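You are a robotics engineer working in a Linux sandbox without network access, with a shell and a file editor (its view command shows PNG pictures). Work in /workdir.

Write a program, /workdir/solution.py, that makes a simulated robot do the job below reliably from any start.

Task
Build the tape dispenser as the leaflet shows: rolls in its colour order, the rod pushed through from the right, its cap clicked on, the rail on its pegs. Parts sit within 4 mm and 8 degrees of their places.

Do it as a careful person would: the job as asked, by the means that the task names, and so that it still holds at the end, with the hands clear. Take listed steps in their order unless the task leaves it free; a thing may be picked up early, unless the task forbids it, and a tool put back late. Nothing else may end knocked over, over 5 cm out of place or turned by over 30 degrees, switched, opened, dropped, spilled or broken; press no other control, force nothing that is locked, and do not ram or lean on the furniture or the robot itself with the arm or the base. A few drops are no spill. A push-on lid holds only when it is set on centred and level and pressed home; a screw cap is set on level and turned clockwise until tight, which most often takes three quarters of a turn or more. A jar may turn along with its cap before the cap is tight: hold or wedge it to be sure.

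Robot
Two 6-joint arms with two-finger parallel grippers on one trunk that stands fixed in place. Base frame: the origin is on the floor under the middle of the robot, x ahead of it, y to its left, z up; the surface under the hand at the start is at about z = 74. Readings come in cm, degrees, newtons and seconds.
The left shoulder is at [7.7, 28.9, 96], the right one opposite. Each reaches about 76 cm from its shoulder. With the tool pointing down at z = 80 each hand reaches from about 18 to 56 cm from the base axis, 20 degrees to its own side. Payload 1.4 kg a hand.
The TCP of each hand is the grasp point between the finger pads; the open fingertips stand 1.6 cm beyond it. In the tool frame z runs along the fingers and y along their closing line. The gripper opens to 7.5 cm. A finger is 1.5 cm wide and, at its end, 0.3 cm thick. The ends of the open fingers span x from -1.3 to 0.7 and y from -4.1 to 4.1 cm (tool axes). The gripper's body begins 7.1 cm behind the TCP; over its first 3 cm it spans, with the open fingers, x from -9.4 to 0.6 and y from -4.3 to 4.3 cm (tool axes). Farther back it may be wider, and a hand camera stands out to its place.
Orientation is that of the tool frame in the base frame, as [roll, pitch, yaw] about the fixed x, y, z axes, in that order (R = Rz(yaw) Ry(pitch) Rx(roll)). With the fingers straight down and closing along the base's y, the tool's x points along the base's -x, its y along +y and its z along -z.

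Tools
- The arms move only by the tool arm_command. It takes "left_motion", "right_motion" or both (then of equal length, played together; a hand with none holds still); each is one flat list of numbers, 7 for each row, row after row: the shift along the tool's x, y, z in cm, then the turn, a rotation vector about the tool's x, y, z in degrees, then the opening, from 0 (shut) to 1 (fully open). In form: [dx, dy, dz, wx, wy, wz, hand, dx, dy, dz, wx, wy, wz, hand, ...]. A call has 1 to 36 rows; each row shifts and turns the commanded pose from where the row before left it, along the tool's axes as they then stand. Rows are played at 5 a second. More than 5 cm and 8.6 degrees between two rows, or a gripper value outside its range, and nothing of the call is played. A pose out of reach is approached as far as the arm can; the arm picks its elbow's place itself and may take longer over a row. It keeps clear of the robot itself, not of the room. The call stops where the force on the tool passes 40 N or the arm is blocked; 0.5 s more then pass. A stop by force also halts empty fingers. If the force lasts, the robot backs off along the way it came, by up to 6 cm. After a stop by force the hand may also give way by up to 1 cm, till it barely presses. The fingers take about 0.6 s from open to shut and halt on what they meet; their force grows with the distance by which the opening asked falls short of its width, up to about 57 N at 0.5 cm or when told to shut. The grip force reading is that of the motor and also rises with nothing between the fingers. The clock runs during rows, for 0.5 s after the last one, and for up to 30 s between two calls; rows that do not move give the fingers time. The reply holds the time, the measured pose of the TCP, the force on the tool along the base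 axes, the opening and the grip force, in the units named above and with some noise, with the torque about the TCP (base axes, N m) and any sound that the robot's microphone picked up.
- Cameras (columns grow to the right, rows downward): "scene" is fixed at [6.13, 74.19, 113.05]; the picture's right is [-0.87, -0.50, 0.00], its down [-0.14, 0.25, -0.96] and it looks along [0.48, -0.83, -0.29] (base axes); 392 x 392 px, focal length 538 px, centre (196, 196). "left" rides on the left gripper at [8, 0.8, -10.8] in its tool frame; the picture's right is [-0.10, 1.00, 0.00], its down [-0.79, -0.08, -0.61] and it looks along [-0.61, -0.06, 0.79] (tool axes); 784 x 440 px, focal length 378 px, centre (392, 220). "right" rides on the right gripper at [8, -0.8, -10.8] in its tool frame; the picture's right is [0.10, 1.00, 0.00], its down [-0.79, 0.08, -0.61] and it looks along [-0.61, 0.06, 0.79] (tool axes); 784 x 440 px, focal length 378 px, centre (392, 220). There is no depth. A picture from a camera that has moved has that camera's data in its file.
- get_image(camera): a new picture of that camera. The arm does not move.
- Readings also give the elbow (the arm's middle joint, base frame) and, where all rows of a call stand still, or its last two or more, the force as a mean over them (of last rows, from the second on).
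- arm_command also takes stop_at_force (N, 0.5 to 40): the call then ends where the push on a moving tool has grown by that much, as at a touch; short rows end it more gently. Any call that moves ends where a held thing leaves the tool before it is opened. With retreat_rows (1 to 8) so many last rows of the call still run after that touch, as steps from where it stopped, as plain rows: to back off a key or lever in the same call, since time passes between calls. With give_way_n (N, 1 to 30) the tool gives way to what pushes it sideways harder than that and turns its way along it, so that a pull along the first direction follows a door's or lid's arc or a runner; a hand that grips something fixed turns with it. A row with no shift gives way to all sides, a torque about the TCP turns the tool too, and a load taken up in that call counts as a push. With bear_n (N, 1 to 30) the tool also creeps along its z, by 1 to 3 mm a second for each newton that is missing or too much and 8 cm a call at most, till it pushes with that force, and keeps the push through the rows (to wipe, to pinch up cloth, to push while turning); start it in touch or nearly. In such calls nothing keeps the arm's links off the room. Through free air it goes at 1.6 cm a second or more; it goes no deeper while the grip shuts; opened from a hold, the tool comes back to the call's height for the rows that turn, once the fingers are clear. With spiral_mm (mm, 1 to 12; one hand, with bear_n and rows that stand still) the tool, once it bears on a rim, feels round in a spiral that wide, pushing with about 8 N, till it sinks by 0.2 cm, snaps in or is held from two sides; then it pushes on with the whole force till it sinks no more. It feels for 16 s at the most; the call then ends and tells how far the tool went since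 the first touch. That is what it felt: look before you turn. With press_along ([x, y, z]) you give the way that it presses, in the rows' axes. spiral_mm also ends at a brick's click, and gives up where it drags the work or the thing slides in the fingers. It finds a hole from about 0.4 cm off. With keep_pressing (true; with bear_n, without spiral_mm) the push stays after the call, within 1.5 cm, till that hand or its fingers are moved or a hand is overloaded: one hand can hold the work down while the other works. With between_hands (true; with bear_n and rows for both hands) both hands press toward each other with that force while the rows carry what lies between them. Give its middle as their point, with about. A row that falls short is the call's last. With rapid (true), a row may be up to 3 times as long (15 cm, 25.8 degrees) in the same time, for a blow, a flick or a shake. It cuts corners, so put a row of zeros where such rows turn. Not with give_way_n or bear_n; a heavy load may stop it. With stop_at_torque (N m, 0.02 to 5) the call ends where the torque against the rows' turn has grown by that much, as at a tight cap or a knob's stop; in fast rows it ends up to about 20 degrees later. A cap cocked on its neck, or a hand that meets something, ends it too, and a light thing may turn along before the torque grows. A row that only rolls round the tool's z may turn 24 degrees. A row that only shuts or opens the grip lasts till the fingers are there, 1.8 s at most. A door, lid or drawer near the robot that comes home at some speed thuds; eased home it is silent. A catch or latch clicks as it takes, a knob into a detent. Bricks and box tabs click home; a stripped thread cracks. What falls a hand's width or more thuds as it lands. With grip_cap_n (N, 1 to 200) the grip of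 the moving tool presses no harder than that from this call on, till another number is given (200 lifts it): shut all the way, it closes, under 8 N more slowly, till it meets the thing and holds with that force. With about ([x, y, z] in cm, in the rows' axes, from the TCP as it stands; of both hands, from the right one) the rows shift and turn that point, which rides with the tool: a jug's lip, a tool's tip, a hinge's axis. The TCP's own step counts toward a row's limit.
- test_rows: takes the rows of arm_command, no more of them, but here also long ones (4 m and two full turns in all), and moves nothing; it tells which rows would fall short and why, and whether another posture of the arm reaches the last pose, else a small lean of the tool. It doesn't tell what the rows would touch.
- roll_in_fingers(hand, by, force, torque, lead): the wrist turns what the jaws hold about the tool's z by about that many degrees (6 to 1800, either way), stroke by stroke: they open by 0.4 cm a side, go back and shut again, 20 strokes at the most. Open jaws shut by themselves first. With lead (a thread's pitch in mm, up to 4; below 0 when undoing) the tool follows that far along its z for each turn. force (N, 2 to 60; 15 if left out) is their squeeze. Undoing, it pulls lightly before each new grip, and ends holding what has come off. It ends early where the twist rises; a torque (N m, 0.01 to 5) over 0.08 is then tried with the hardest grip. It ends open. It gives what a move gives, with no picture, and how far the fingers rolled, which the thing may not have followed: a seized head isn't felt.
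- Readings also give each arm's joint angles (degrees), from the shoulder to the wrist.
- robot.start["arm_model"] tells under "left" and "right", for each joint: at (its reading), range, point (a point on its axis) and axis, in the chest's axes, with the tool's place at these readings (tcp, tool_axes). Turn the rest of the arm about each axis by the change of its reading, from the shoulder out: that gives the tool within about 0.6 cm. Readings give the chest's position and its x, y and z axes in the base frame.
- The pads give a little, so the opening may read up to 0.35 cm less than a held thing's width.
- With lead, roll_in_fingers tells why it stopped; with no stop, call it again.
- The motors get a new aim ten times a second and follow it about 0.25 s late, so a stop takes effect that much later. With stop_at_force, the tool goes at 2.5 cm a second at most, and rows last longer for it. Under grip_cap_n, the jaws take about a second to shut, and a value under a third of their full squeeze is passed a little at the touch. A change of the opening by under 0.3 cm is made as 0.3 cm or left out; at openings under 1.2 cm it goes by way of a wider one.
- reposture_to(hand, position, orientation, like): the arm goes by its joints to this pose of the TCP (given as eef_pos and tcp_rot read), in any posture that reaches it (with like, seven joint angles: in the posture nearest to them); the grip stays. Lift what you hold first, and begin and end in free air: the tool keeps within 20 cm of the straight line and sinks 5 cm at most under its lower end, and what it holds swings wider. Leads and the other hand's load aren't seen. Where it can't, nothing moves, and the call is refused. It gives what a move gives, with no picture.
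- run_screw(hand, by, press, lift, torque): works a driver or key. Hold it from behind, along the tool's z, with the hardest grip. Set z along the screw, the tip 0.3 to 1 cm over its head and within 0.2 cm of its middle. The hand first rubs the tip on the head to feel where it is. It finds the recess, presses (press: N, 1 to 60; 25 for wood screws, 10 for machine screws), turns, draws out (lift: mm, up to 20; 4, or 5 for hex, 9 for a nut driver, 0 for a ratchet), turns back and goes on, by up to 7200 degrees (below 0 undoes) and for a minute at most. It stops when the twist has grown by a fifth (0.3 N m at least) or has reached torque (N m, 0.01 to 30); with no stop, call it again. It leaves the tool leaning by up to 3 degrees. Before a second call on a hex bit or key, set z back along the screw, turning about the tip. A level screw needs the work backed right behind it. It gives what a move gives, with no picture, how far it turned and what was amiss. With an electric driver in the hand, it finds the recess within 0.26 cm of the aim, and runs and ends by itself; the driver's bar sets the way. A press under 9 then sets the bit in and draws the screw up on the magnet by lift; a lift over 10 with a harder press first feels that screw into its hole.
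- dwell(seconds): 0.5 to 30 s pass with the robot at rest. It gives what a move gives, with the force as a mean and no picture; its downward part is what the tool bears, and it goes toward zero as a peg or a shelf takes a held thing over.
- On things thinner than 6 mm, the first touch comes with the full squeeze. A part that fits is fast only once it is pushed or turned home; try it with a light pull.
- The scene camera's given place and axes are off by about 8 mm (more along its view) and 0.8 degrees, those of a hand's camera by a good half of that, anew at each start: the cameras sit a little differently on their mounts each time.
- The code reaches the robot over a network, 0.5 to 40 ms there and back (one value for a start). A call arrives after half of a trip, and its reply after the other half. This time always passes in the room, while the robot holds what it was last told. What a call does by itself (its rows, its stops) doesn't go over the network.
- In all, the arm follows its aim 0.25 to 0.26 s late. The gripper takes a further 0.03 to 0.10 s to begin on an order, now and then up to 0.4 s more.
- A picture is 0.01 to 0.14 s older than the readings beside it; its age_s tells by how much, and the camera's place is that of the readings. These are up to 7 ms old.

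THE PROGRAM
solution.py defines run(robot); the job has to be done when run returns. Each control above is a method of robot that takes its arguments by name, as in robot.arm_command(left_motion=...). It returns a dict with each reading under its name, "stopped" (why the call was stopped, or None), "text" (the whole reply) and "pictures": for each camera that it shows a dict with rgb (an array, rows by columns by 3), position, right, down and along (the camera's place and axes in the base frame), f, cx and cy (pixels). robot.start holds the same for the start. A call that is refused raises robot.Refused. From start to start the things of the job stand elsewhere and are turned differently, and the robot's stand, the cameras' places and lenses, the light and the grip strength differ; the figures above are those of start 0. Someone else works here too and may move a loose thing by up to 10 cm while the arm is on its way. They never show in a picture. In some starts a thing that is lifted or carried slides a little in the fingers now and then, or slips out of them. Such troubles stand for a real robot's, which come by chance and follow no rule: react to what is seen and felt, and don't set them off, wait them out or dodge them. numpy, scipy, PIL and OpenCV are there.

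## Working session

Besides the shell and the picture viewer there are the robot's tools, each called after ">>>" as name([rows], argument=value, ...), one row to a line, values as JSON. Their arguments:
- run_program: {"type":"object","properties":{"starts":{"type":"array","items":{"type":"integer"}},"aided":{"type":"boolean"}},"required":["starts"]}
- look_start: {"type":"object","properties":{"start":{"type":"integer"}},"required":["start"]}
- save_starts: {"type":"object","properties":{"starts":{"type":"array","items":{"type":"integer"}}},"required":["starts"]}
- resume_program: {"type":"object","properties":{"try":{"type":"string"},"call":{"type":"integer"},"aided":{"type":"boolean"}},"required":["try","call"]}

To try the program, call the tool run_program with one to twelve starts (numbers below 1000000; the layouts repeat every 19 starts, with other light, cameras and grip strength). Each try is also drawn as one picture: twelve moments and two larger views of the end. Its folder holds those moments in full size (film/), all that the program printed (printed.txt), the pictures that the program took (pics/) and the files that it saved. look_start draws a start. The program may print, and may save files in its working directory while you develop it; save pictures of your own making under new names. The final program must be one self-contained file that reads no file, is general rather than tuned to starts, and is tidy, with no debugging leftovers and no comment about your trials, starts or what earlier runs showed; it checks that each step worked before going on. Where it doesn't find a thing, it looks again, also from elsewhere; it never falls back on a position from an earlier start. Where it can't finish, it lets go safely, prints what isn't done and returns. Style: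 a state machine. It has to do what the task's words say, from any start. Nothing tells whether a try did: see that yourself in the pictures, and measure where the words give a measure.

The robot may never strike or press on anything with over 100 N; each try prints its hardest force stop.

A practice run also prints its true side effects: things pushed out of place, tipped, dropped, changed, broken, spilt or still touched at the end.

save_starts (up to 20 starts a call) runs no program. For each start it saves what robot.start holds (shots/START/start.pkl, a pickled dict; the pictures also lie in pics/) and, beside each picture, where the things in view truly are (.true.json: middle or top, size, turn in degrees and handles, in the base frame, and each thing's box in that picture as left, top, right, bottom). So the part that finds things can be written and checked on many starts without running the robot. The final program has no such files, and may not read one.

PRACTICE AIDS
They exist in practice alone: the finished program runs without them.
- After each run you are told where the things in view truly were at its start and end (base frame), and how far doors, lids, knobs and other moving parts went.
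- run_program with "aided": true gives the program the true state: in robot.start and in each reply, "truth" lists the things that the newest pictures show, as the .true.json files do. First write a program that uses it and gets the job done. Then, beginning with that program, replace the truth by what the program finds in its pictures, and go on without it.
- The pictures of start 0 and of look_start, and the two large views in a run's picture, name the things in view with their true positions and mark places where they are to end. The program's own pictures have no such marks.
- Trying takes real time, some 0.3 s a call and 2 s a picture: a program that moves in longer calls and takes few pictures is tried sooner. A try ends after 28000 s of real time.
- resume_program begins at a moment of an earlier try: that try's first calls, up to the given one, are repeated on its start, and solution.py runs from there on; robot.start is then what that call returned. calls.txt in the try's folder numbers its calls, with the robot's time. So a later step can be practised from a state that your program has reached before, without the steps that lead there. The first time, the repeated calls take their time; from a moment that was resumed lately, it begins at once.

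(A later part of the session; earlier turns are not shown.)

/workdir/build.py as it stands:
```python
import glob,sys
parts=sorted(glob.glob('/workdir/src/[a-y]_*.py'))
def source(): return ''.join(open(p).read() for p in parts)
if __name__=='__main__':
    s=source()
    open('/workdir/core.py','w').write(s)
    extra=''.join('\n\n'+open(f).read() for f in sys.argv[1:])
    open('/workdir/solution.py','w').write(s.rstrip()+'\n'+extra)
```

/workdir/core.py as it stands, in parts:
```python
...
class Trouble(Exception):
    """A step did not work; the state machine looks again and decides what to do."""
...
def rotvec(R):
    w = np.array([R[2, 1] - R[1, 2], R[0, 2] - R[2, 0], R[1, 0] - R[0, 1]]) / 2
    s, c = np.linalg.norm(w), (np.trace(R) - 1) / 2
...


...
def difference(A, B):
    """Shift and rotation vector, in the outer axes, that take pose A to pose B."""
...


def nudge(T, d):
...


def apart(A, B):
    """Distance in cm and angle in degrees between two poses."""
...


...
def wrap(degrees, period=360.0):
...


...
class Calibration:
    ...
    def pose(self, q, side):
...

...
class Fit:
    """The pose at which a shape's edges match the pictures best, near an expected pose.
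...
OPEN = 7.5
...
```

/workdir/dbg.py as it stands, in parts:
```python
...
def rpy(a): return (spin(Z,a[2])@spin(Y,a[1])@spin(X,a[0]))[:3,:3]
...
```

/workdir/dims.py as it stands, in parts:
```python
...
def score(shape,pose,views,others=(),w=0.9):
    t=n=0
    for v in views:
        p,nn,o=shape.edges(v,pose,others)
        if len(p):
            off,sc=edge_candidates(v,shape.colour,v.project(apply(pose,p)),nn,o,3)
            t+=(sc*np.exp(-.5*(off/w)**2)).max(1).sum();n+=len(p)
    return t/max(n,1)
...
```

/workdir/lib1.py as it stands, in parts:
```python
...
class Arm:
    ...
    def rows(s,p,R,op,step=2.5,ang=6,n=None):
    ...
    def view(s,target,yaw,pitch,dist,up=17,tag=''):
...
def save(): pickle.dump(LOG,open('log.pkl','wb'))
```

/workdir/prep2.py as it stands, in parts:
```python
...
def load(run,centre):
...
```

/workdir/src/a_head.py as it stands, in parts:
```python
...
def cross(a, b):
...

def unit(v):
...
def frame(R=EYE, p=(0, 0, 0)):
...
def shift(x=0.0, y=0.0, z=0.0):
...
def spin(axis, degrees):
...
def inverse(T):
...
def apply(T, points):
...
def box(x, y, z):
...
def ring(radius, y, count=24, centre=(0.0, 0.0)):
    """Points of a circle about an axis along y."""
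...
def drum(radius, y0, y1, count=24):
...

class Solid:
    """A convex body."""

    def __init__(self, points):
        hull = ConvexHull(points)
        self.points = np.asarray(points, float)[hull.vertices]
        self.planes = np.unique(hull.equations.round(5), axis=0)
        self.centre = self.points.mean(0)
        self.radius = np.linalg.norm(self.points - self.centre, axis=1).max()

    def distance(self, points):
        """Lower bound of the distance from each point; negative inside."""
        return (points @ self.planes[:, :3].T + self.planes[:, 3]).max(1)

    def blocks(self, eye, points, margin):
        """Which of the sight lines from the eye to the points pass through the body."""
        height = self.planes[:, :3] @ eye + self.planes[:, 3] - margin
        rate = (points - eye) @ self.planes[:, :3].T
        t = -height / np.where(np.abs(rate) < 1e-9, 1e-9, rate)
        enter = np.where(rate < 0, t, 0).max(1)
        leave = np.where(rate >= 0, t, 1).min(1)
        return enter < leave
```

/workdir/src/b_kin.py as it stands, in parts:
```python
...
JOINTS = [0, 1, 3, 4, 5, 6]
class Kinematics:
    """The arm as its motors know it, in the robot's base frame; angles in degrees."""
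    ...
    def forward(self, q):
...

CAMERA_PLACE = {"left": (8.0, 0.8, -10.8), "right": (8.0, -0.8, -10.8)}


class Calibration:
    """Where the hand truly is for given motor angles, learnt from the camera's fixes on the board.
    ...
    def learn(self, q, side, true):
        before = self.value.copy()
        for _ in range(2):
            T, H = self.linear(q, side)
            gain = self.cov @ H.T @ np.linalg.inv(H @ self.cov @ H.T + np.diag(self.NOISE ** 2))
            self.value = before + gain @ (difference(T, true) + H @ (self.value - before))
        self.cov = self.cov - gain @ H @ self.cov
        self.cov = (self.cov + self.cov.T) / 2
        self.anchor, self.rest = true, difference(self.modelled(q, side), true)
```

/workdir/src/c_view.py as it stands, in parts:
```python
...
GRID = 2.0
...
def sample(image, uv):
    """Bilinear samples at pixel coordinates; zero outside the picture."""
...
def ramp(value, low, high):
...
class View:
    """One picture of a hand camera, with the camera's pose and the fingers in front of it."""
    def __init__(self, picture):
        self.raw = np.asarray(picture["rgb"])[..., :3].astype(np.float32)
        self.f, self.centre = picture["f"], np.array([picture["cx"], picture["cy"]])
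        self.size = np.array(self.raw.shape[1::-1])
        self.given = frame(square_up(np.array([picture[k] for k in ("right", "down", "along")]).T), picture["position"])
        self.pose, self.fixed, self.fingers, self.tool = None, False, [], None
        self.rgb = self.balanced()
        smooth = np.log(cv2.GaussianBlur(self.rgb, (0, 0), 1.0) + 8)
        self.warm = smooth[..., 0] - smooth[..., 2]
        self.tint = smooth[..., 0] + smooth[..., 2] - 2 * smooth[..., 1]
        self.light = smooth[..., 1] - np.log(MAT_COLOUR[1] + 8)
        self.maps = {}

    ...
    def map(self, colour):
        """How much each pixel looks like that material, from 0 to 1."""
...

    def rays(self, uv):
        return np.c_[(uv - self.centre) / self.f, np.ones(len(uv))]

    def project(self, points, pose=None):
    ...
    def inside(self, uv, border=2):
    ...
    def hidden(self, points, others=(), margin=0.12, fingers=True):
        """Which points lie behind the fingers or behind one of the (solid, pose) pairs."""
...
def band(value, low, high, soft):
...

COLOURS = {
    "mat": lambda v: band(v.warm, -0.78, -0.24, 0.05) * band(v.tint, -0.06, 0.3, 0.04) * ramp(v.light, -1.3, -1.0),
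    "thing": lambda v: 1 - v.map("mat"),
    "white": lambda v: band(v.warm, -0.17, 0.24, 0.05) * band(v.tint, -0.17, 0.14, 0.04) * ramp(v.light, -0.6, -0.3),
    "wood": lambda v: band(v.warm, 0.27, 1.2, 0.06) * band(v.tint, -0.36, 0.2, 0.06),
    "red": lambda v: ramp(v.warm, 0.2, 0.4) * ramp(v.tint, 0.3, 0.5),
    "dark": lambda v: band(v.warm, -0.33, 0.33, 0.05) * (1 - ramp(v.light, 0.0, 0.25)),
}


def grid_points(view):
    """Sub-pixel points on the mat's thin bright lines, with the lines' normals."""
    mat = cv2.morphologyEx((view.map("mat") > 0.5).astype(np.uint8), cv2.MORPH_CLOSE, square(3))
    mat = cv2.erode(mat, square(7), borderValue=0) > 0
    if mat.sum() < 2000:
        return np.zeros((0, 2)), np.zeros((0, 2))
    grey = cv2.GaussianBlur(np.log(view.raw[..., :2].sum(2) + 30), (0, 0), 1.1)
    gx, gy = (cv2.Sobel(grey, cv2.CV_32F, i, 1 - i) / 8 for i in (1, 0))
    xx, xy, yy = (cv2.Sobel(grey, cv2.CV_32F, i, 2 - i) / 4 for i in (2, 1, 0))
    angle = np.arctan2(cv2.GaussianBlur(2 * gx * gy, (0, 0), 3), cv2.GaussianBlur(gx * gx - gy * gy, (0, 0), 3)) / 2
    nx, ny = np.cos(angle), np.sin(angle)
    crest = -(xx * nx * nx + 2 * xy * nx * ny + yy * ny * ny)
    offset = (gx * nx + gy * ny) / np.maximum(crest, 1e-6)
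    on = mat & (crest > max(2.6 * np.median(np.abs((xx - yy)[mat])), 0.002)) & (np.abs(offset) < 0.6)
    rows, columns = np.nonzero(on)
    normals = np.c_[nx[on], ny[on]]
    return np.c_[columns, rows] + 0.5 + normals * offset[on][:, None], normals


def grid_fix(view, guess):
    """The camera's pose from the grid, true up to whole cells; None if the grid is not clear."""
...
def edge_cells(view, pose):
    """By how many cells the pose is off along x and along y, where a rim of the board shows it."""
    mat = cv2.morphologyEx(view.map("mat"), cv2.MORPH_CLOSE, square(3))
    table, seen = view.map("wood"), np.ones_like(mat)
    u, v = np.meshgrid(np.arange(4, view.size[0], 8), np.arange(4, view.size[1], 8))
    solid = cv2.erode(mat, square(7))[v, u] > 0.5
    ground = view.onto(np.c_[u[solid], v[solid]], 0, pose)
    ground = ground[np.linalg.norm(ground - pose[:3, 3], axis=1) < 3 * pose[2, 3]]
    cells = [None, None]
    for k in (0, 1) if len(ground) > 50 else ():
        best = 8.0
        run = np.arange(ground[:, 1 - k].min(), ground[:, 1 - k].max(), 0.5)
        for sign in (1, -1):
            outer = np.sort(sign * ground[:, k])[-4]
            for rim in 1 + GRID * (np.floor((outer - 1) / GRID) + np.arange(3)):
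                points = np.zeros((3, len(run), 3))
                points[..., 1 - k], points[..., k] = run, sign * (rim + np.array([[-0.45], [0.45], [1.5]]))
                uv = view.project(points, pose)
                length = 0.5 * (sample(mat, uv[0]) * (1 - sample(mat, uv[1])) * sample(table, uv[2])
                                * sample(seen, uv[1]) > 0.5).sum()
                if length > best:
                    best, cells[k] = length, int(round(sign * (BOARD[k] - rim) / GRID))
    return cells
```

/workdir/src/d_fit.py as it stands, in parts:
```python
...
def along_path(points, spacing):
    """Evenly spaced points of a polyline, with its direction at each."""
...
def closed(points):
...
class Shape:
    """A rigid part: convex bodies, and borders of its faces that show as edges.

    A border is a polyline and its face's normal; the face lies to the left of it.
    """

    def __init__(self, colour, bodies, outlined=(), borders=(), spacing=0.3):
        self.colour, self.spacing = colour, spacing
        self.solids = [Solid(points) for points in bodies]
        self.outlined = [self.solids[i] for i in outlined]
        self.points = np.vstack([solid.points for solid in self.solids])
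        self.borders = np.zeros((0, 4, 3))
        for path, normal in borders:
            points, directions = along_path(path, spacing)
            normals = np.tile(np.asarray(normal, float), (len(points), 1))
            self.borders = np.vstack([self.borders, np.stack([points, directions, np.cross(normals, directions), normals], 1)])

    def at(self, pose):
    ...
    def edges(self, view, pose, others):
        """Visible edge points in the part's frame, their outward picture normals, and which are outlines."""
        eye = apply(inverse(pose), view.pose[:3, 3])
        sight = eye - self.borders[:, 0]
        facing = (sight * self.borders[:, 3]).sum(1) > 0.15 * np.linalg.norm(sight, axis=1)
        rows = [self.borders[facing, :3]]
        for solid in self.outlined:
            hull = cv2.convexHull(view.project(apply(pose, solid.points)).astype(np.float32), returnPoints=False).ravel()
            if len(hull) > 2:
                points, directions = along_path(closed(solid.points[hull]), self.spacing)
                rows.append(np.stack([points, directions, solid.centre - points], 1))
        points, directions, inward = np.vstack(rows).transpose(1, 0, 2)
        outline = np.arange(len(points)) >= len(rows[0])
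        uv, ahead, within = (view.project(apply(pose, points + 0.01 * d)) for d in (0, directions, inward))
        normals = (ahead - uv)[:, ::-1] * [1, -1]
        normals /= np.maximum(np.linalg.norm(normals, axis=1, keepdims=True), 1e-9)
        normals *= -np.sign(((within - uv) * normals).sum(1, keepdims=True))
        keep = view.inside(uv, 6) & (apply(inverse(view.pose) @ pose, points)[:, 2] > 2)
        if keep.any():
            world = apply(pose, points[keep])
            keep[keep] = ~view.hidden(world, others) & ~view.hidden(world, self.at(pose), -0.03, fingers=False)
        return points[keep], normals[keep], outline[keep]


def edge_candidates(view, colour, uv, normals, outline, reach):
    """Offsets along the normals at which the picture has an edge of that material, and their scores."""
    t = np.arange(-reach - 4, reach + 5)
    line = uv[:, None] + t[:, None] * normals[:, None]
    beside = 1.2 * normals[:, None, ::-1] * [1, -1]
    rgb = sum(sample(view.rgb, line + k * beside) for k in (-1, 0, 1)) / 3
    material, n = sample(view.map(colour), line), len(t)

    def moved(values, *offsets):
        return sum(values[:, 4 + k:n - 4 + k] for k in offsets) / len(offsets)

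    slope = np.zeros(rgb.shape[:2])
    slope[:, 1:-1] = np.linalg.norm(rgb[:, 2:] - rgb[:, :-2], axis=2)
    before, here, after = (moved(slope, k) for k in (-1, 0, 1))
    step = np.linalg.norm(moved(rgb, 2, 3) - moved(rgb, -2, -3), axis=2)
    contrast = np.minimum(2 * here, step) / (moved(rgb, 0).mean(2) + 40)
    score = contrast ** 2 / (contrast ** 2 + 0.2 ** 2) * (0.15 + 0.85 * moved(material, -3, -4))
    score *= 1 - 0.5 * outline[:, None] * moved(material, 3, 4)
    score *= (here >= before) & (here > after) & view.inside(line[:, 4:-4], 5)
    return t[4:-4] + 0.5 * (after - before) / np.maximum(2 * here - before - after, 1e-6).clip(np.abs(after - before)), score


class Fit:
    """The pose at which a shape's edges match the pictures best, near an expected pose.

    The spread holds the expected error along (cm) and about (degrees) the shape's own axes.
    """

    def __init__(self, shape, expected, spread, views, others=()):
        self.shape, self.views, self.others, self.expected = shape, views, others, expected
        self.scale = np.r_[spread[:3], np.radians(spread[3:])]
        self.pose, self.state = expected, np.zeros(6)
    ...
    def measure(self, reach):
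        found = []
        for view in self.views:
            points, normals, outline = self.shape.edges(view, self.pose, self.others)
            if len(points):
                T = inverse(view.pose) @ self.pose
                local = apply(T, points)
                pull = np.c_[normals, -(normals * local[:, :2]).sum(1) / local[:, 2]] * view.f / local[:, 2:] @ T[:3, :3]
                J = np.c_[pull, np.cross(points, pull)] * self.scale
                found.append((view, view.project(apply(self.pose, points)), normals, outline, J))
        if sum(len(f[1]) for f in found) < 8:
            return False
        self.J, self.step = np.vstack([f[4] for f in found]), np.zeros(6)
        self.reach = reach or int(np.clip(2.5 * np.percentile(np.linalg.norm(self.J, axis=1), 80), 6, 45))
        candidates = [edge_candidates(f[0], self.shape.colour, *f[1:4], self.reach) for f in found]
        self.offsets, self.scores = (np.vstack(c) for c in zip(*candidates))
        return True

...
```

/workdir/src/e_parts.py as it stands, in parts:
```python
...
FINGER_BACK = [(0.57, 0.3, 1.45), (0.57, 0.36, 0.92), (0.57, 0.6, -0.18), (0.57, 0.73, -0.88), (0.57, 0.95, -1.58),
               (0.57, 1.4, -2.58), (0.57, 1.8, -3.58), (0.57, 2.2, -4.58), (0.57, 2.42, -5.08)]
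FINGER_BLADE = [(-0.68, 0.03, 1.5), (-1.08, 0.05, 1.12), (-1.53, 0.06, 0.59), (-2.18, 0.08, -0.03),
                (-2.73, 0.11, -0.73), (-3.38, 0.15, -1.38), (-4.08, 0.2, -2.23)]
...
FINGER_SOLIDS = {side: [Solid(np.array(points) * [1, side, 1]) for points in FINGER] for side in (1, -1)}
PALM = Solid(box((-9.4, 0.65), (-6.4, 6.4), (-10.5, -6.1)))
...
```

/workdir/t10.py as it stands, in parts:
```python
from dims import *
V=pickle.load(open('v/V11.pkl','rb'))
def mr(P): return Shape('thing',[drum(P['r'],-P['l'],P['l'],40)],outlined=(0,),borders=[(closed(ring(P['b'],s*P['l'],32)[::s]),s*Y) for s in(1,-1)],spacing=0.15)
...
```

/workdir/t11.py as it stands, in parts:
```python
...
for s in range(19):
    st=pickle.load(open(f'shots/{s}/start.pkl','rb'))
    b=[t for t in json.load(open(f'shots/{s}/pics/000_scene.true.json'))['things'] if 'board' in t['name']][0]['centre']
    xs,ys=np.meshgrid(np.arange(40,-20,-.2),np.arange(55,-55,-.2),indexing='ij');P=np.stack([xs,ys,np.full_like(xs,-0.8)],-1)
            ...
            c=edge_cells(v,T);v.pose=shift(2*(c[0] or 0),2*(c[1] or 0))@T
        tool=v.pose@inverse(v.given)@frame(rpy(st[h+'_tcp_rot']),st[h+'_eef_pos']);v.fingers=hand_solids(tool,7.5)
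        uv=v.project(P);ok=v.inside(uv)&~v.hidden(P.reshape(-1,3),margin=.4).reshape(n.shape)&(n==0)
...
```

View /workdir/v/a.png

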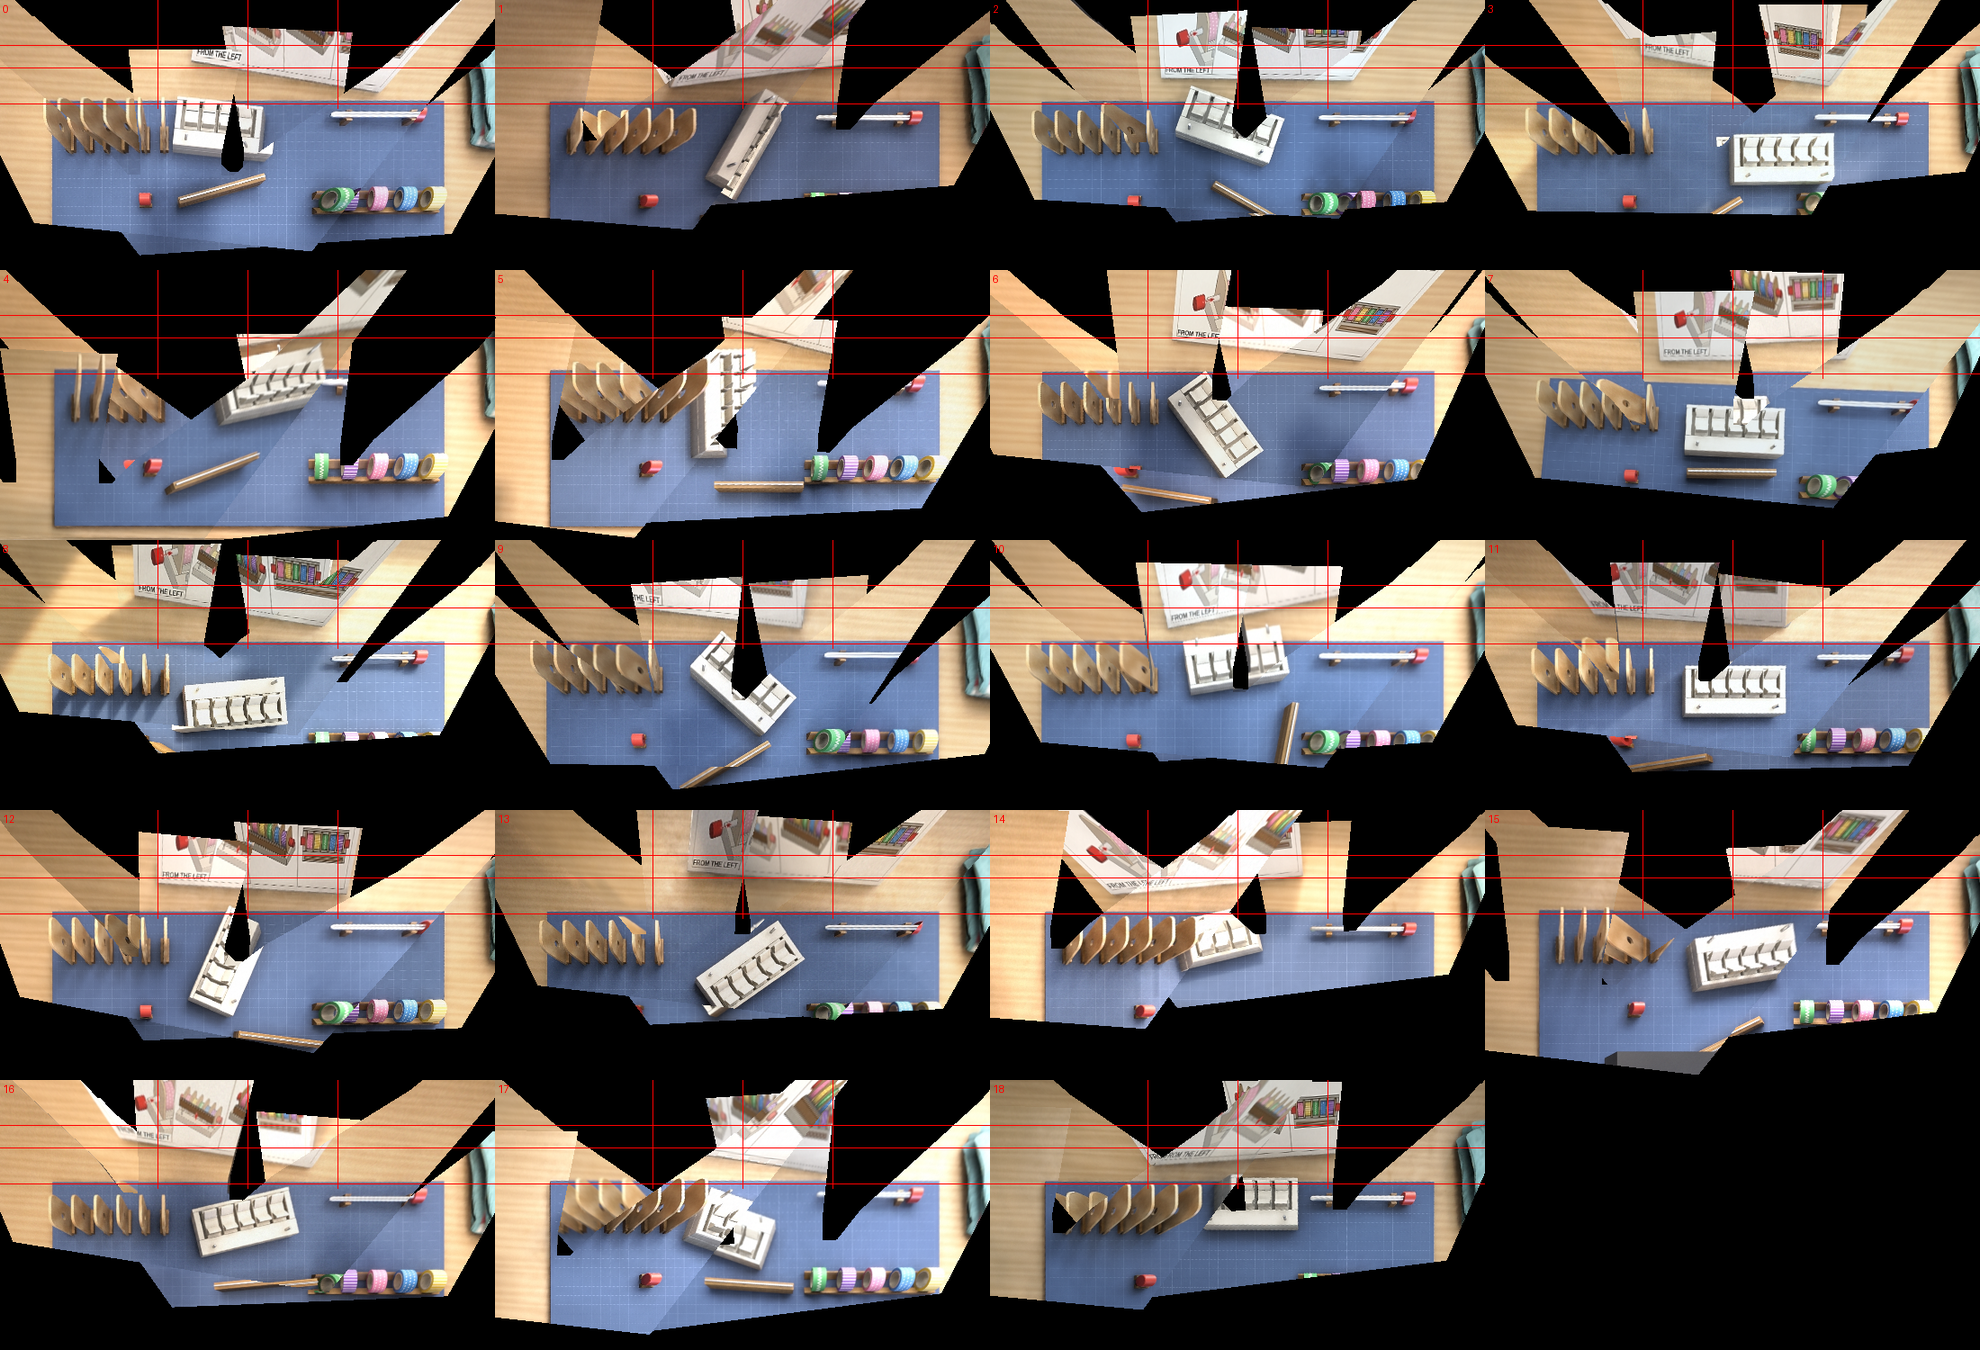

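```bash
cd /workdir && python3 - <<'E'
s=open('src/a_head.py').read()
a=s.index('class Solid:')
s=s[:a]+'''class Solid:
    """A convex body."""

    def __init__(self, points):
        points = np.asarray(points, float)
        hull = ConvexHull(points)
        self.points = points[hull.vertices]
        self.planes = np.unique(hull.equations.round(5), axis=0)
        self.centre = self.points.mean(0)
        self.radius = np.linalg.norm(self.points - self.centre, axis=1).max()
        edges = [points[hull.simplices[i, k - 1]] - points[hull.simplices[i, k - 2]]
                 for i, row in enumerate(hull.neighbors) for k, j in enumerate(row)
                 if hull.equations[i, :3] @ hull.equations[j, :3] < 0.9999]
        directions = []
        for edge in map(unit, sorted(edges, key=lambda e: -e @ e)):
            if len(directions) < 6 and all(abs(edge @ d) < 0.999 for d in directions):
                directions.append(edge)
        self.directions = np.array(directions)

    def gap(self, other, pose):
        """Lower bound of the distance to another body at a pose in this one's frame; negative in overlap."""
        R = pose[:3, :3]
        crossed = np.cross(self.directions[:, None], other.directions @ R.T).reshape(-1, 3)
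        lengths = np.linalg.norm(crossed, axis=1)
        points = apply(pose, other.points)
        axes = np.vstack([self.planes[:, :3], other.planes[:, :3] @ R.T, unit(points.mean(0) - self.centre),
                          crossed[lengths > 0.05] / lengths[lengths > 0.05, None]])
        mine, theirs = self.points @ axes.T, points @ axes.T
        return max((theirs.min(0) - mine.max(0)).max(), (mine.min(0) - theirs.max(0)).max())

    def blocks(self, eye, points, margin):
        """Which of the sight lines from the eye to the points pass through the body."""
        height = self.planes[:, :3] @ eye + self.planes[:, 3] - margin
        rate = (points - eye) @ self.planes[:, :3].T
        t = -height / np.where(np.abs(rate) < 1e-9, 1e-9, rate)
        enter = np.where(rate < 0, t, 0).max(1)
        leave = np.where(rate >= 0, t, 1).min(1)
        return enter < leave


def clearance(these, those, enough=3.0):
    """The least distance between two lists of (solid, pose), or `enough` if it is more."""
    if not these or not those:
        return enough
    a, b = (np.array([[*apply(T, s.centre), s.radius] for s, T in group]) for group in (these, those))
    bounds = np.linalg.norm(a[:, None, :3] - b[:, :3], axis=2) - a[:, None, 3] - b[:, 3]
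    least = enough
    for i, j in zip(*np.unravel_index(np.argsort(bounds, axis=None), bounds.shape)):
        if bounds[i, j] >= least:
            break
        relative = inverse(these[i][1]) @ those[j][1]
        for one, other, T in ((these[i][0], those[j][0], relative), (those[j][0], these[i][0], inverse(relative))):
            if (one.planes @ np.r_[apply(T, other.centre), 1]).max() - other.radius >= least:
                break
        else:
            least = min(least, these[i][0].gap(those[j][0], relative))
    return least


'''
open('src/a_head.py','w').write(s)

s=open('src/e_parts.py').read()
a=s.index('PALM = ')
s=s[:a]+'''PALM = Solid(box((-9.4, 0.65), (-5.6, 5.6), (-10.5, -6.5)))
WRIST = Solid(apply(shift(x=-4.4) @ spin(X, 90), drum(3.8, -22, -10, 8)))
CAMERA = Solid(np.vstack([box((7.0, 10.2), (-2, 2), (-13.4, -10)), box((-2,), (-1, 1), (-13.4, -11.5))]))


def finger_solids(tool, width):
    return [(solid, tool @ shift(y=side * width / 2)) for side in (1, -1) for solid in FINGER_SOLIDS[side]]


def hand_solids(tool, width):
    return finger_solids(tool, width) + [(PALM, tool), (WRIST, tool), (CAMERA, tool)]


def finger_outline(width):
    borders = []
    for side in (1, -1):
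        back, blade = (np.array(path) * [1, side, 1] + side * width / 2 * Y for path in (FINGER_BACK, FINGER_BLADE))
        borders += [(back[::-side], X), (blade[::side], -side * Y)]
    return Shape("dark", [PALM.points - 9 * Z], borders=borders, spacing=0.15)


def rectangle(x, y, z):
    return closed(np.array([(-x, -y, z), (x, -y, z), (x, y, z), (-x, y, z)], float))


def bores(radius, half, sides=(1, -1)):
    return [(closed(ring(radius, side * half)[::side]), side * Y) for side in sides]


# Every part's frame has y along the rod and z up, as the part sits in the finished dispenser.
DECK, PITCH, AXIS_X, AXIS_Z, PEG_X, PEG_Y = 2.6, 3.42, 1.2, 5.1, -3.6, 7.5
SLOTS = PITCH * (2.5 - np.arange(6))
CRADLES = PITCH * (2 - np.arange(5))


def base_shape():
    wings = [[(AXIS_X + side * x, y + d, DECK + z) for x, z in ((0.9, 0), (2.25, 1.25), (2.47, 1.0), (1.5, 0))
              for d in (-1.25, 1.25)] for y in CRADLES for side in (1, -1)]
    pegs = [box((PEG_X - 0.3, PEG_X + 0.3), (y - 0.3, y + 0.3), (DECK, 4.1)) for y in (PEG_Y, -PEG_Y)]
    borders = [(rectangle(4.8, 10.0, DECK - 0.02), Z), ([(-1.75, -8.7, DECK), (-1.75, 8.7, DECK)], Z)]
    borders += [([(AXIS_X - 0.8 * side, y + 0.35 * side, DECK), (AXIS_X + 0.8 * side, y + 0.35 * side, DECK)], Z)
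                for y in SLOTS for side in (1, -1)]
    return Shape("white", [box((-4.8, 4.8), (-10, 10), (0, DECK))] + wings + pegs, borders=borders)


def divider_shape():
    corner = 1.4 * np.array([(np.cos(a), np.sin(a)) for a in np.radians(np.arange(0, 91, 18))]) + (1.4, 2.3)
    body = [(side * x, y, z) for x, z in [*corner, (2.8, -3.7)] for side in (1, -1) for y in (-0.25, 0.25)]
    return Shape("wood", [body], outlined=[0], borders=bores(0.6, 0.25), spacing=0.15)


def roll_shape(colour):
    return Shape(colour, [drum(2.2, -1.25, 1.25, 32)], outlined=[0], borders=bores(1.67, 1.25), spacing=0.2)


BASE, DIVIDER = base_shape(), divider_shape()
CAP = Shape("red", [drum(1.2, -1.1, 1.1)], outlined=[0], borders=bores(0.5, 1.1, [-1]), spacing=0.1)
RAIL = Shape("wood", [box((-0.7, 0.7), (-9, 9), (-1.3, 1.3)), box((-0.15, 0.15), (-8.8, 8.8), (1.3, 1.7))], outlined=[0])
ROD = Shape(("red", "white"), [drum(1.2, -10.7, -8.7), np.vstack([drum(0.38, -8.7, 10.1, 12), ring(0.1, 10.7, 12)]) + 0.17 * Z],
            outlined=[0, 1], spacing=0.2)
ROLL_COLOURS = ("pink", "yellow", "green", "blue", "purple")


'''
open('src/e_parts.py','w').write(s)

s=open('src/d_fit.py').read()
s=s.replace('''    A border is a polyline and its face's normal; the face lies to the left of it.
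    """''','''    A border is a polyline and its face's normal; the face lies to the left of it. The colour
    is one for all, or one for each outlined body.
    """''')
s=s.replace("self.colour, self.spacing = colour, spacing","self.colours, self.spacing = (colour,) if isinstance(colour, str) else colour, spacing")
s=s.replace('''        """Visible edge points in the part's frame, their outward picture normals, and which are outlines."""''','''        """Visible edge points in the part's frame, their outward picture normals, and their body (-1 on borders)."""''')
s=s.replace('''            if len(hull) > 2:
                points, directions = along_path(closed(solid.points[hull]), self.spacing)
                rows.append(np.stack([points, directions, solid.centre - points], 1))
''','''            points, directions = along_path(closed(solid.points[hull]), self.spacing)
            rows.append(np.stack([points, directions, solid.centre - points], 1))
''')
s=s.replace("outline = np.arange(len(points)) >= len(rows[0])","body = np.repeat(np.arange(len(rows)) - 1, [len(row) for row in rows])")
s=s.replace("return points[keep], normals[keep], outline[keep]","return points[keep], normals[keep], body[keep]")
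s=s.replace("def edge_candidates(view, colour, uv, normals, outline, reach):","def edge_candidates(view, colours, uv, normals, body, reach):")
s=s.replace("    material, n = sample(view.map(colour), line), len(t)\n","    material = np.choose(body.clip(0, len(colours) - 1)[:, None], [sample(view.map(c), line) for c in colours])\n")
s=s.replace("values[:, 4 + k:n - 4 + k]","values[:, 4 + k:len(t) - 4 + k]")
s=s.replace("0.5 * outline[:, None] *","0.5 * (body >= 0)[:, None] *")
s=s.replace("points, normals, outline = self.shape","points, normals, body = self.shape").replace("normals, outline, J))","normals, body, J))").replace("self.shape.colour,","self.shape.colours,")
open('src/d_fit.py','w').write(s)
for f in('dbg.py','dims.py'):
    t=open(f).read().replace('shape.colour,','shape.colours,');open(f,'w').write(t)
E
python3 build.py; cat > t12.py <<'E'
from dbg import *
V=pickle.load(open('v/V11.pkl','rb'))
from collections import defaultdict
acc=defaultdict(list)
names=['green','purple','pink','blue','yellow']
def add(v,b,tag):
    for k,n in enumerate(names):
        pts=apply(shift(-5.5,-16-5.6*k,2.4),np.vstack([ring(2.2,y,40) for y in(-.9,-.3,.3,.9)]+[ring(1.95,y,40) for y in(-1.25,1.25)]))
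        oth=[x for j in range(5) for x in roll_shape('thing').at(shift(-5.5,-16-5.6*j,2.4))]
        uv=v.project(pts);ok=v.inside(uv)&~v.hidden(pts,oth,-0.05)&~v.hidden(pts,[],0.6)&(pts[:,2]>2.2)
        if ok.sum()>10: acc[n].append(np.c_[sample(v.warm,uv[ok]),sample(v.tint,uv[ok]),sample(v.light,uv[ok])])
for i in(4,19,20): add(V[i],0,0)
for s in range(19):
    st=pickle.load(open(f'shots/{s}/start.pkl','rb'))
    b=[t for t in json.load(open(f'shots/{s}/pics/000_scene.true.json'))['things'] if 'board' in t['name']][0]['centre']
    h='right';v=View(st['pictures'][h]);g=shift(-b[0],-b[1],-74.8)@v.given
    T=grid_fix(v,g)
    if T is None: continue
    c=edge_cells(v,T)
    if None in c: continue
    v.pose=shift(2*c[0],2*c[1])@T;tool=v.pose@inverse(v.given)@frame(rpy(st[h+'_tcp_rot']),st[h+'_eef_pos']);v.fingers=finger_solids(tool,7.5);add(v,b,s)
im=np.full((700,900,3),255,np.uint8);col=dict(green=(0,160,0),purple=(130,0,200),pink=(255,110,170),blue=(0,120,255),yellow=(220,190,0))
def P(w,t): return int(450+w*250),int(350-t*250)
for x in np.arange(-1.5,1.8,.5):
    cv2.line(im,P(x,-2),P(x,2),(200,200,200));cv2.line(im,P(-2,x),P(2,x),(200,200,200));cv2.putText(im,'%.1f'%x,P(x,-1.35),0,.4,(0,0,0));cv2.putText(im,'%.1f'%x,P(-1.78,x),0,.4,(0,0,0))
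for n in names:
    for w,t,l in np.vstack(acc[n]): cv2.circle(im,P(w,t),1,col[n],-1)
v=V[15];m=v.tint>0.3
for w,t in zip(v.warm[m][::8],v.tint[m][::8]): cv2.circle(im,P(w,t),1,(255,0,0),-1)
for i in(15,19,3):
  v=V[i]
  for nm,c in(('mat',(0,0,90)),('wood',(120,70,0))):
    m=v.map(nm)>0.3
    for w,t in zip(v.warm[m][::300],v.tint[m][::300]): cv2.circle(im,P(w,t),1,c,-1)
Image.fromarray(im).save('v/a.png')
E
python3 t12.py
```

```text
(no output)
```

View /workdir/v/a.png

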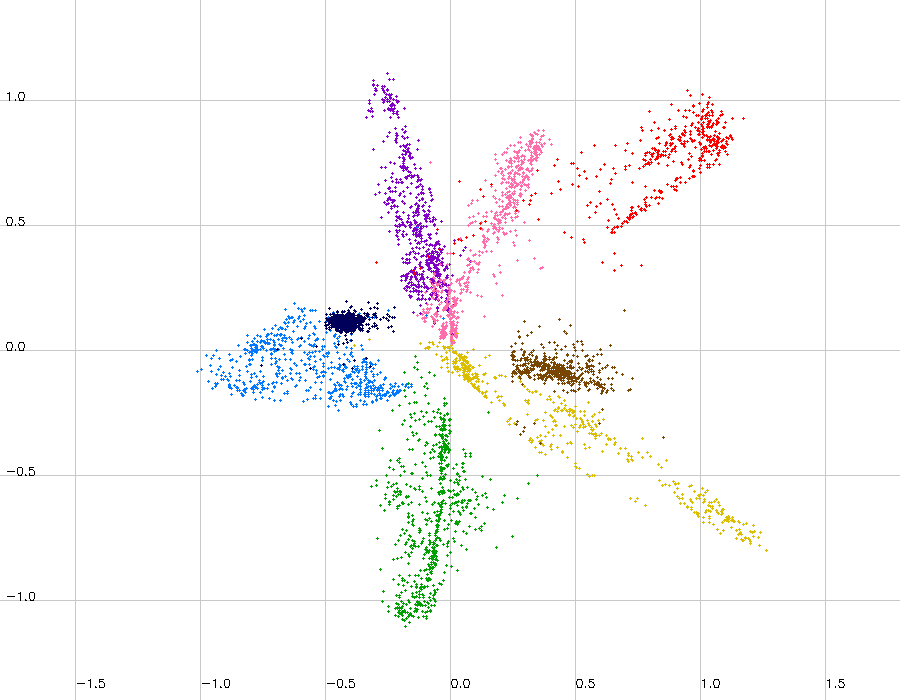

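```bash
cd /workdir && python3 - <<'E'
s=open('src/c_view.py').read()
s=s.replace("        self.light = smooth","        self.hue, self.chroma = np.degrees(np.arctan2(self.tint, self.warm)), np.hypot(self.tint, self.warm)\n        self.light = smooth")
s=s.replace("    def rays(self, uv):",'''    def hued(self, low, high, chroma):
        half = (high - low) / 2
        return (1 - ramp(np.abs(wrap(self.hue - low - half)), half - 3, half + 3)) * ramp(self.chroma, 0.8 * chroma, 1.2 * chroma)

    def rays(self, uv):''')
a=s.index('COLOURS = {');b=s.index('def grid_points')
s=s[:a]+'''COLOURS = {
    "mat": lambda v: v.hued(143, 179, 0.24) * (1 - ramp(v.chroma, 0.6, 0.7)) * ramp(v.light, -1.3, -1.0),
    "white": lambda v: band(v.warm, -0.17, 0.24, 0.05) * band(v.tint, -0.17, 0.14, 0.04) * ramp(v.light, -0.6, -0.3),
    "wood": lambda v: np.maximum(v.hued(-22, 20, 0.25), v.hued(-50, 20, 0.13) * ramp(v.raw[..., 0], 240, 250)),
    "dark": lambda v: band(v.warm, -0.33, 0.33, 0.05) * (1 - ramp(v.light, 0.0, 0.25)),
    "red": lambda v: v.hued(26, 56, 0.42),
    "pink": lambda v: v.hued(56, 93, 0.17),
    "purple": lambda v: v.hued(95, 136, 0.24),
    "blue": lambda v: np.maximum(v.hued(180, 228, 0.2), v.hued(162, 200, 0.62)),
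    "green": lambda v: v.hued(234, 292, 0.22),
    "yellow": lambda v: v.hued(298, 338, 0.2),
}


'''+s[b:]
s=s.replace("    table, seen = view.map(\"wood\"), np.ones_like(mat)\n","    table = np.maximum(view.map(\"wood\"), ramp(view.raw[..., 1], 225, 240))\n")
s=s.replace('''                length = 0.5 * (sample(mat, uv[0]) * (1 - sample(mat, uv[1])) * sample(table, uv[2])
                                * sample(seen, uv[1]) > 0.5).sum()''','''                length = 0.5 * (sample(mat, uv[0]) * (1 - sample(mat, uv[1])) * sample(table, uv[2]) > 0.5).sum()''')
open('src/c_view.py','w').write(s)
s=open('src/b_kin.py').read()
s=s.replace('CAMERA_PLACE = {"left": (8.0, 0.8, -10.8), "right": (8.0, -0.8, -10.8)}\n\n\n','')
s=s.replace('''        self.cov = (self.cov + self.cov.T) / 2
        self.anchor''','''        self.cov = (self.cov + self.cov.T) / 2

    def pin(self, q, side, true):
        self.anchor''')
open('src/b_kin.py','w').write(s)
E
cat > src/f_arm.py <<'E'
# ---------------------------------------------------------------- one arm

FRICTION = np.array([0.23, 0.65, 0.56, 0.35, 0.43, 0.45])   # degrees by which each joint trails its aim
PLAY = 0.15
BOARD_GUESS = (36.0, 0.0, 74.8)


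def tool_axes(yaw=0.0, pitch=0.0, roll=0.0):
    """Fingers down with the camera on the near side, then leaned forward, sideways and turned."""
    return spin(Z, yaw) @ spin(X, roll) @ spin(Y, 180 - pitch)


def eased(count):
    return (1 - np.cos(np.pi * np.arange(1, count + 1) / count)) / 2


def send(paths, **options):
    """Plays joint aims and openings on one arm or both; tells why the motion was cut short, if it was."""
    arms = list(paths)
    for first in range(0, len(paths[arms[0]]), 36):
        motions = {arm.hand + "_motion": arm.rows(paths[arm][first:first + 36]) for arm in arms}
        reply = arms[0].robot.arm_command(**motions, **options)
        for arm in arms:
            arm.read(reply)
        if reply["stopped"] or "short" in reply["text"]:
            for arm in arms:
                arm.resync()
            return reply["stopped"] or "fell short"
    return None


class Arm:
    """A hand with its camera. Poses are the true ones, in the board's frame."""

    def __init__(self, robot, hand):
        self.robot, self.hand, self.side = robot, hand, 1 if hand == "left" else -1
        self.kin = Kinematics(robot.start, hand)
        self.cal = Calibration(self.kin, BOARD_GUESS)
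        self.q, self.slack, self.bias, self.mount = None, np.zeros(6), np.zeros(6), None
        self.read(robot.start)
        self.aim, self.opening = self.q, min(self.width, OPEN)

    def read(self, reply):
        roll, pitch, yaw = reply[self.hand + "_tcp_rot"]
        self.reading = shift(*reply[self.hand + "_eef_pos"]) @ spin(Z, yaw) @ spin(Y, pitch) @ spin(X, roll)
        rounded, q = np.array(reply[self.hand + "_joint angles"])[JOINTS], self.kin.inverse(self.reading)
        q = rounded if q is None or np.abs(q - rounded).max() > 3 else q
        if self.q is not None:
            self.slack = np.clip(self.slack + (q - self.q) / PLAY, -1, 1)
        self.q, self.reply = q, reply
        self.width, self.squeeze = reply[self.hand + "_gripper_width"], reply[self.hand + "_grip_force"]

    def resync(self):
        self.aim = self.q + self.bias

    @property
    def pose(self):
        return self.cal.pose(self.q, self.slack)

    def joints(self, pose):
        """Motor angles for a pose, or None if it is not well within reach."""
        q = self.cal.joints(pose)
        if q is None or q[2] < 18 or (q < self.kin.limits[:, 0] + 3).any() or (q > self.kin.limits[:, 1] - 3).any():
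            return None
        return q

    def rows(self, path):
        numbers = []
        for aim, opening in path:
            step = inverse(self.kin.forward(self.aim)) @ self.kin.forward(aim)
            numbers += [*step[:3, 3], *np.degrees(rotvec(step[:3, :3])), min(max(opening / OPEN, 0), 1)]
            self.aim, self.opening = aim, opening
        return [float(n) for n in numbers]

    def play(self, aims, opening=None, **options):
        opening = self.opening if opening is None else opening
        return send({self: [(aim, opening) for aim in aims]}, **options)

    def led(self, path):
        """Aims that run ahead of a joint path by as much as friction holds each joint back."""
        path = np.array([self.q, *path])
        lead, aims = np.clip((self.aim - self.bias - self.q) / FRICTION, -1, 1), []
        for before, q in zip(path[:-1], path[1:]):
            lead = np.clip(lead + (q - before) / 0.08, -1, 1)
            aims.append(q + self.bias + FRICTION * lead)
        return aims

    def swing(self, goal, opening=None, speed=16.0):
        """Moves every joint evenly to its goal."""
        poses = [self.kin.forward(self.q + s * (goal - self.q)) for s in np.linspace(0, 1, 7)]
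        far, angle = 6 * np.max([apart(a, b) for a, b in zip(poses, poses[1:])], axis=0)
        count = int(np.pi / 2 * max(far * 5 / speed, angle / 7)) + 2
        return self.play(self.led([self.q + s * (goal - self.q) for s in eased(count)]), opening)

    def straight(self, goal, speed=4.0):
        """The joint path along a straight line to a pose."""
        here = self.pose
        way, (far, angle) = difference(here, goal), apart(here, goal)
        count = int(max(far * 5 / speed, angle / 4)) + 1
        path = [self.cal.joints(nudge(here, s * way), self.slack) for s in np.arange(count + 1) / count]
        if any(q is None for q in path):
            raise Trouble("a straight move is out of reach")
        return [q + (self.q - path[0]) * (1 - k / count) for k, q in enumerate(path)][1:]

    def line(self, goal, speed=4.0, opening=None, **options):
        return self.play(self.led(self.straight(goal, speed)), opening, **options)

    def settle(self, goal, size=2.0, count=12, rows=1):
        """Shakes the joints ever less round their goal, so that friction lets them come to rest on it."""
        q = self.cal.joints(goal)
        fading = [(-1) ** k * size * (1 - k / count * (1 - 0.8 / size)) for k in range(count) for _ in range(rows)]
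        self.play([q + self.bias + FRICTION * s for s in fading + [0]])
        self.slack = np.zeros(6)
        self.bias = self.bias + 0.5 * np.clip(q - self.q, -1, 1)

    def grip(self, opening, force=200):
        self.play([self.aim], opening, grip_cap_n=force)

    def picture(self):
        view = View(self.robot.get_image(camera=self.hand)["pictures"][self.hand])
        if self.mount is None:
            self.find_mount(view)
        return view

    def find_mount(self, view):
        """Where the camera truly sits on the hand, from the outline of the open fingers."""
        view.pose = inverse(self.reading) @ view.given
        fit = Fit(finger_outline(self.width), np.eye(4), [0.45] * 3 + [0.4] * 3, [view])
        if fit.support > 0.8:
            self.mount = inverse(fit.pose) @ view.pose

    def look(self, free=True):
        """A picture with the camera's true pose. In free air it also teaches the calibration."""
        view, back = self.picture(), inverse(self.mount)
        view.pose = self.pose @ self.mount
        fix = grid_fix(view, view.pose)
        if fix is not None:
            fix = self.whole_cells(view, fix)
        if fix is not None:
            view.pose, view.fixed = fix, True
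            if free:
                self.cal.learn(self.q, self.slack, fix @ back)
            self.cal.pin(self.q, self.slack, fix @ back)
        view.tool = view.pose @ back
        view.fingers = finger_solids(view.tool, self.width) + [(PALM, view.tool)]
        return view

    def whole_cells(self, view, fix):
        """Settles which grid cells are in view, by the calibration or else by the board's rims."""
        if self.cal.anchor is not None:
            options = [shift(GRID * i, GRID * j) @ fix for i in range(-2, 3) for j in range(-2, 3)]
            misfit = self.cal.misfit(self.q, self.slack, [T @ inverse(self.mount) for T in options])
            best, second = np.sort(misfit)[:2]
            if best < 60 and second > 2 * best + 12:
                return options[misfit.argmin()]
        cells = edge_cells(view, fix)
        return None if None in cells else shift(GRID * cells[0], GRID * cells[1]) @ fix


E
cat > x1.py <<'E'
import pickle,time
np.set_printoptions(precision=2,suppress=True,linewidth=200)
def err(a,T):
    d=difference(T,a.pose);return np.r_[d[:3]*10,np.degrees(d[3:])]
def run(robot):
    a=Arm(robot,'left');a.find_mount(View(robot.start['pictures']['left']))
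    B=shift(*BOARD_GUESS)
    T=shift(30,20,100)@tool_axes(0,-5)
    t0=robot.start['time']
    r=robot.reposture_to(hand='left',position=[30,20,100],orientation=[180,-5,180]);print(r['text'],r['time']-t0);a.read(r);a.aim=a.kin.inverse(shift(30,20,100)@spin(Z,180)@spin(Y,-5)@spin(X,180))
    print(a.aim-a.q)
    r=robot.test_rows(left_motion=[25,0,15,0,0,0,1, 0,0,60,0,0,0,1]);print(r)
    a.grip(0)
    v=a.look();print(v.fixed,a.cal.value[18:])
    for p,y in(((-4,15,22),0),((0,15,20),-45),((0,15,16),-90),((0,10,12),-90)):
        a.swing(a.joints(shift(*p)@tool_axes(y,10)));v=a.look();print(v.fixed,a.cal.rest[:3],a.aim-a.q)
    rng=np.random.default_rng(0)
    for size,count,rows in((2,12,1),(2.6,16,1),(3.2,20,1),(1.7,10,2),(2.2,14,2)):
        E=[];E2=[];E3=[]
        for k in range(6):
            T=shift(*(np.array([-3,10,14])+rng.uniform(-4,4,3)*[1,1,.3]))@tool_axes(-90,20)
            a.swing(a.joints(T));e0=err(a,T)
            a.settle(T,size,count,rows);E.append(err(a,T))
            a.settle(T,size,count,rows);E2.append(err(a,T))
            G=shift(z=-2.5)@T;a.line(G,2.5);E3.append(err(a,G))
        print(size,count,rows,'first',np.sqrt((np.array(E)**2).mean(0)),'second',np.sqrt((np.array(E2)**2).mean(0)),'line mean',np.mean(E3,0),'sd',np.std(E3,0),'bias',a.bias)
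    t=a.reply['time'];p=a.reply['left_eef_pos'];o=a.reply['left_tcp_rot']
    r=robot.reposture_to(hand='left',position=p,orientation=o);print(r['time']-t,np.array(r['left_eef_pos'])-p)
    print([k for k in r])
E
python3 build.py x1.py
```

```text
(no output)
```

>>> run_program(starts=[11])

```text
start 11: the program crashed; ended at 69 s after 38 calls; force stops 0; side effects: none; picture: runs/009_start11/film.png
truly, at the start (base frame, cm): dispenser base middle [38.6, 6.0, 76.8], turned -90.0 degrees; divider middle [41.3, 43.0, 78.5], turned -90.0 degrees; divider middle [41.3, 39.0, 78.5], turned -90.0 degrees; divider middle [41.3, 35.0, 78.5], turned -90.0 degrees; divider middle [41.3, 31.0, 78.5], turned -90.0 degrees; divider middle [41.3, 27.0, 78.5], turned -90.0 degrees; divider middle [41.3, 23.0, 78.5], turned -90.0 degrees; washi tape middle [27.7, -22.7, 77.2], turned -180.0 degrees; washi tape middle [27.7, -33.9, 77.2], turned -180.0 degrees; washi tape middle [27.8, -11.5, 77.2], turned -180.0 degrees; washi tape middle [27.7, -28.3, 77.2], turned -180.0 degrees; washi tape middle [27.8, -17.1, 77.2], turned -180.0 degrees; dispenser rod middle [45.7, -22.2, 76.2], turned -91.0 degrees; front rail middle [23.0, 17.5, 76.3], turned -81.0 degrees; end cap middle [28.3, 27.0, 76.2], turned -90.0 degrees; blue project board middle [33.3, 4.5, 75.1], turned -90.0 degrees
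truly, at the end (base frame, cm): dispenser base middle [38.6, 6.0, 76.8], turned -90.0 degrees; divider middle [41.3, 43.0, 78.5], turned -90.0 degrees; divider middle [41.3, 39.0, 78.5], turned -90.0 degrees; divider middle [41.3, 35.0, 78.5], turned -90.0 degrees; divider middle [41.3, 31.0, 78.5], turned -90.0 degrees; divider middle [41.3, 27.0, 78.5], turned -90.0 degrees; divider middle [41.3, 23.0, 78.5], turned -90.0 degrees; washi tape middle [27.7, -22.7, 77.2], turned -180.0 degrees; washi tape middle [27.7, -33.9, 77.2], turned -180.0 degrees; washi tape middle [27.8, -11.5, 77.2], turned -180.0 degrees; washi tape middle [27.7, -28.3, 77.2], turned -180.0 degrees; washi tape middle [27.8, -17.1, 77.2], turned -180.0 degrees; dispenser rod middle [45.7, -22.2, 76.2], turned -91.0 degrees; front rail middle [23.0, 17.5, 76.3], turned -81.0 degrees; end cap middle [28.3, 27.0, 76.2], turned -90.0 degrees; blue project board middle [33.3, 4.5, 75.1], turned -90.0 degrees
left_ft_torque: [-0.01, -0.04, -0.09]
left_gripper_width: 7.51
left_grip_force: 0.1
left_joint angles: [18.4, 10.5, 0.0, 90.1, 84.0, 88.9, 18.1]
left_elbow: [12.5, 27.91, 122.02]
right_eef_pos: [26.06, -7.79, 97.28]
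right_tcp_rot: [-178.8, -0.5, -179.2]
right_wrist_force: [0.0, 0.4, 0.4]
right_ft_torque: [-0.02, 0.01, -0.02]
right_gripper_width: 7.51
right_grip_force: 0.2
right_joint angles: [42.6, 13.9, 0.0, 90.6, 76.6, 90.5, 41.8]
right_elbow: [12.09, -24.32, 121.59]
chest position: [-0.01, -0.0, 96.01]
chest axes: [[1.0, 0.0, 0.0], [0.0, 1.0, 0.0], [0.0, 0.0, 1.0]] 0.8
[ 0.11  0.25 -0.77  0.67 -0.5   0.31]
{'stopped': None, 'text': "left hand would fall short: row 1, 2 (row 1: the arm would meet the robot's body; short by 8.8 cm and 0.0 degrees; no clear posture reaches the last pose from here)", 'left hand would fall short': "row 1, 2 (row 1: the arm would meet the robot's body; short by 8.8 cm and 0.0 degrees; no clear posture reaches the last pose from here)", 'pictures': {}}
True [33.52  3.86 74.76  1.36]
True [ 0.02 -0.   -0.04] [ 0.35 -0.44  0.49 -0.65  0.36  0.57]
True [0.08 0.   0.03] [-0.31  0.53 -0.59 -0.29 -0.49 -0.4 ]
True [-0.02  0.08 -0.06] [ 0.26  0.24  0.37 -0.27 -0.75 -0.55]
True [ 0.05  0.13 -0.06] [ 0.1   0.35  0.43 -0.34  0.27  0.18]
2 12 1 first [0.58 0.4  1.28 0.12 0.1  0.11] second [1.25 0.67 1.33 0.1  0.27 0.15] line mean [-1.17  0.43 -0.15  0.07  0.21  0.01] sd [0.71 0.46 0.71 0.07 0.09 0.1 ] bias [-0.17  0.09  0.04 -0.12 -0.18 -0.12]
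Traceback (most recent call last):
  File "solution.py", line 945, in run
    a.settle(T,size,count,rows);E.append(err(a,T))
    ~~~~~~~~^^^^^^^^^^^^^^^^^^^
  File "solution.py", line 875, in settle
    self.play([q + self.bias + FRICTION * s for s in fading + [0]])
    ~~~~~~~~~^^^^^^^^^^^^^^^^^^^^^^^^^^^^^^^^^^^^^^^^^^^^^^^^^^^^^^
  File "solution.py", line 840, in play
    return send({self: [(aim, opening) for aim in aims]}, **options)
  File "solution.py", line 785, in send
    reply = arms[0].robot.arm_command(**motions, **options)
Refused: row 2 steps farther than a row can; nothing moved
```

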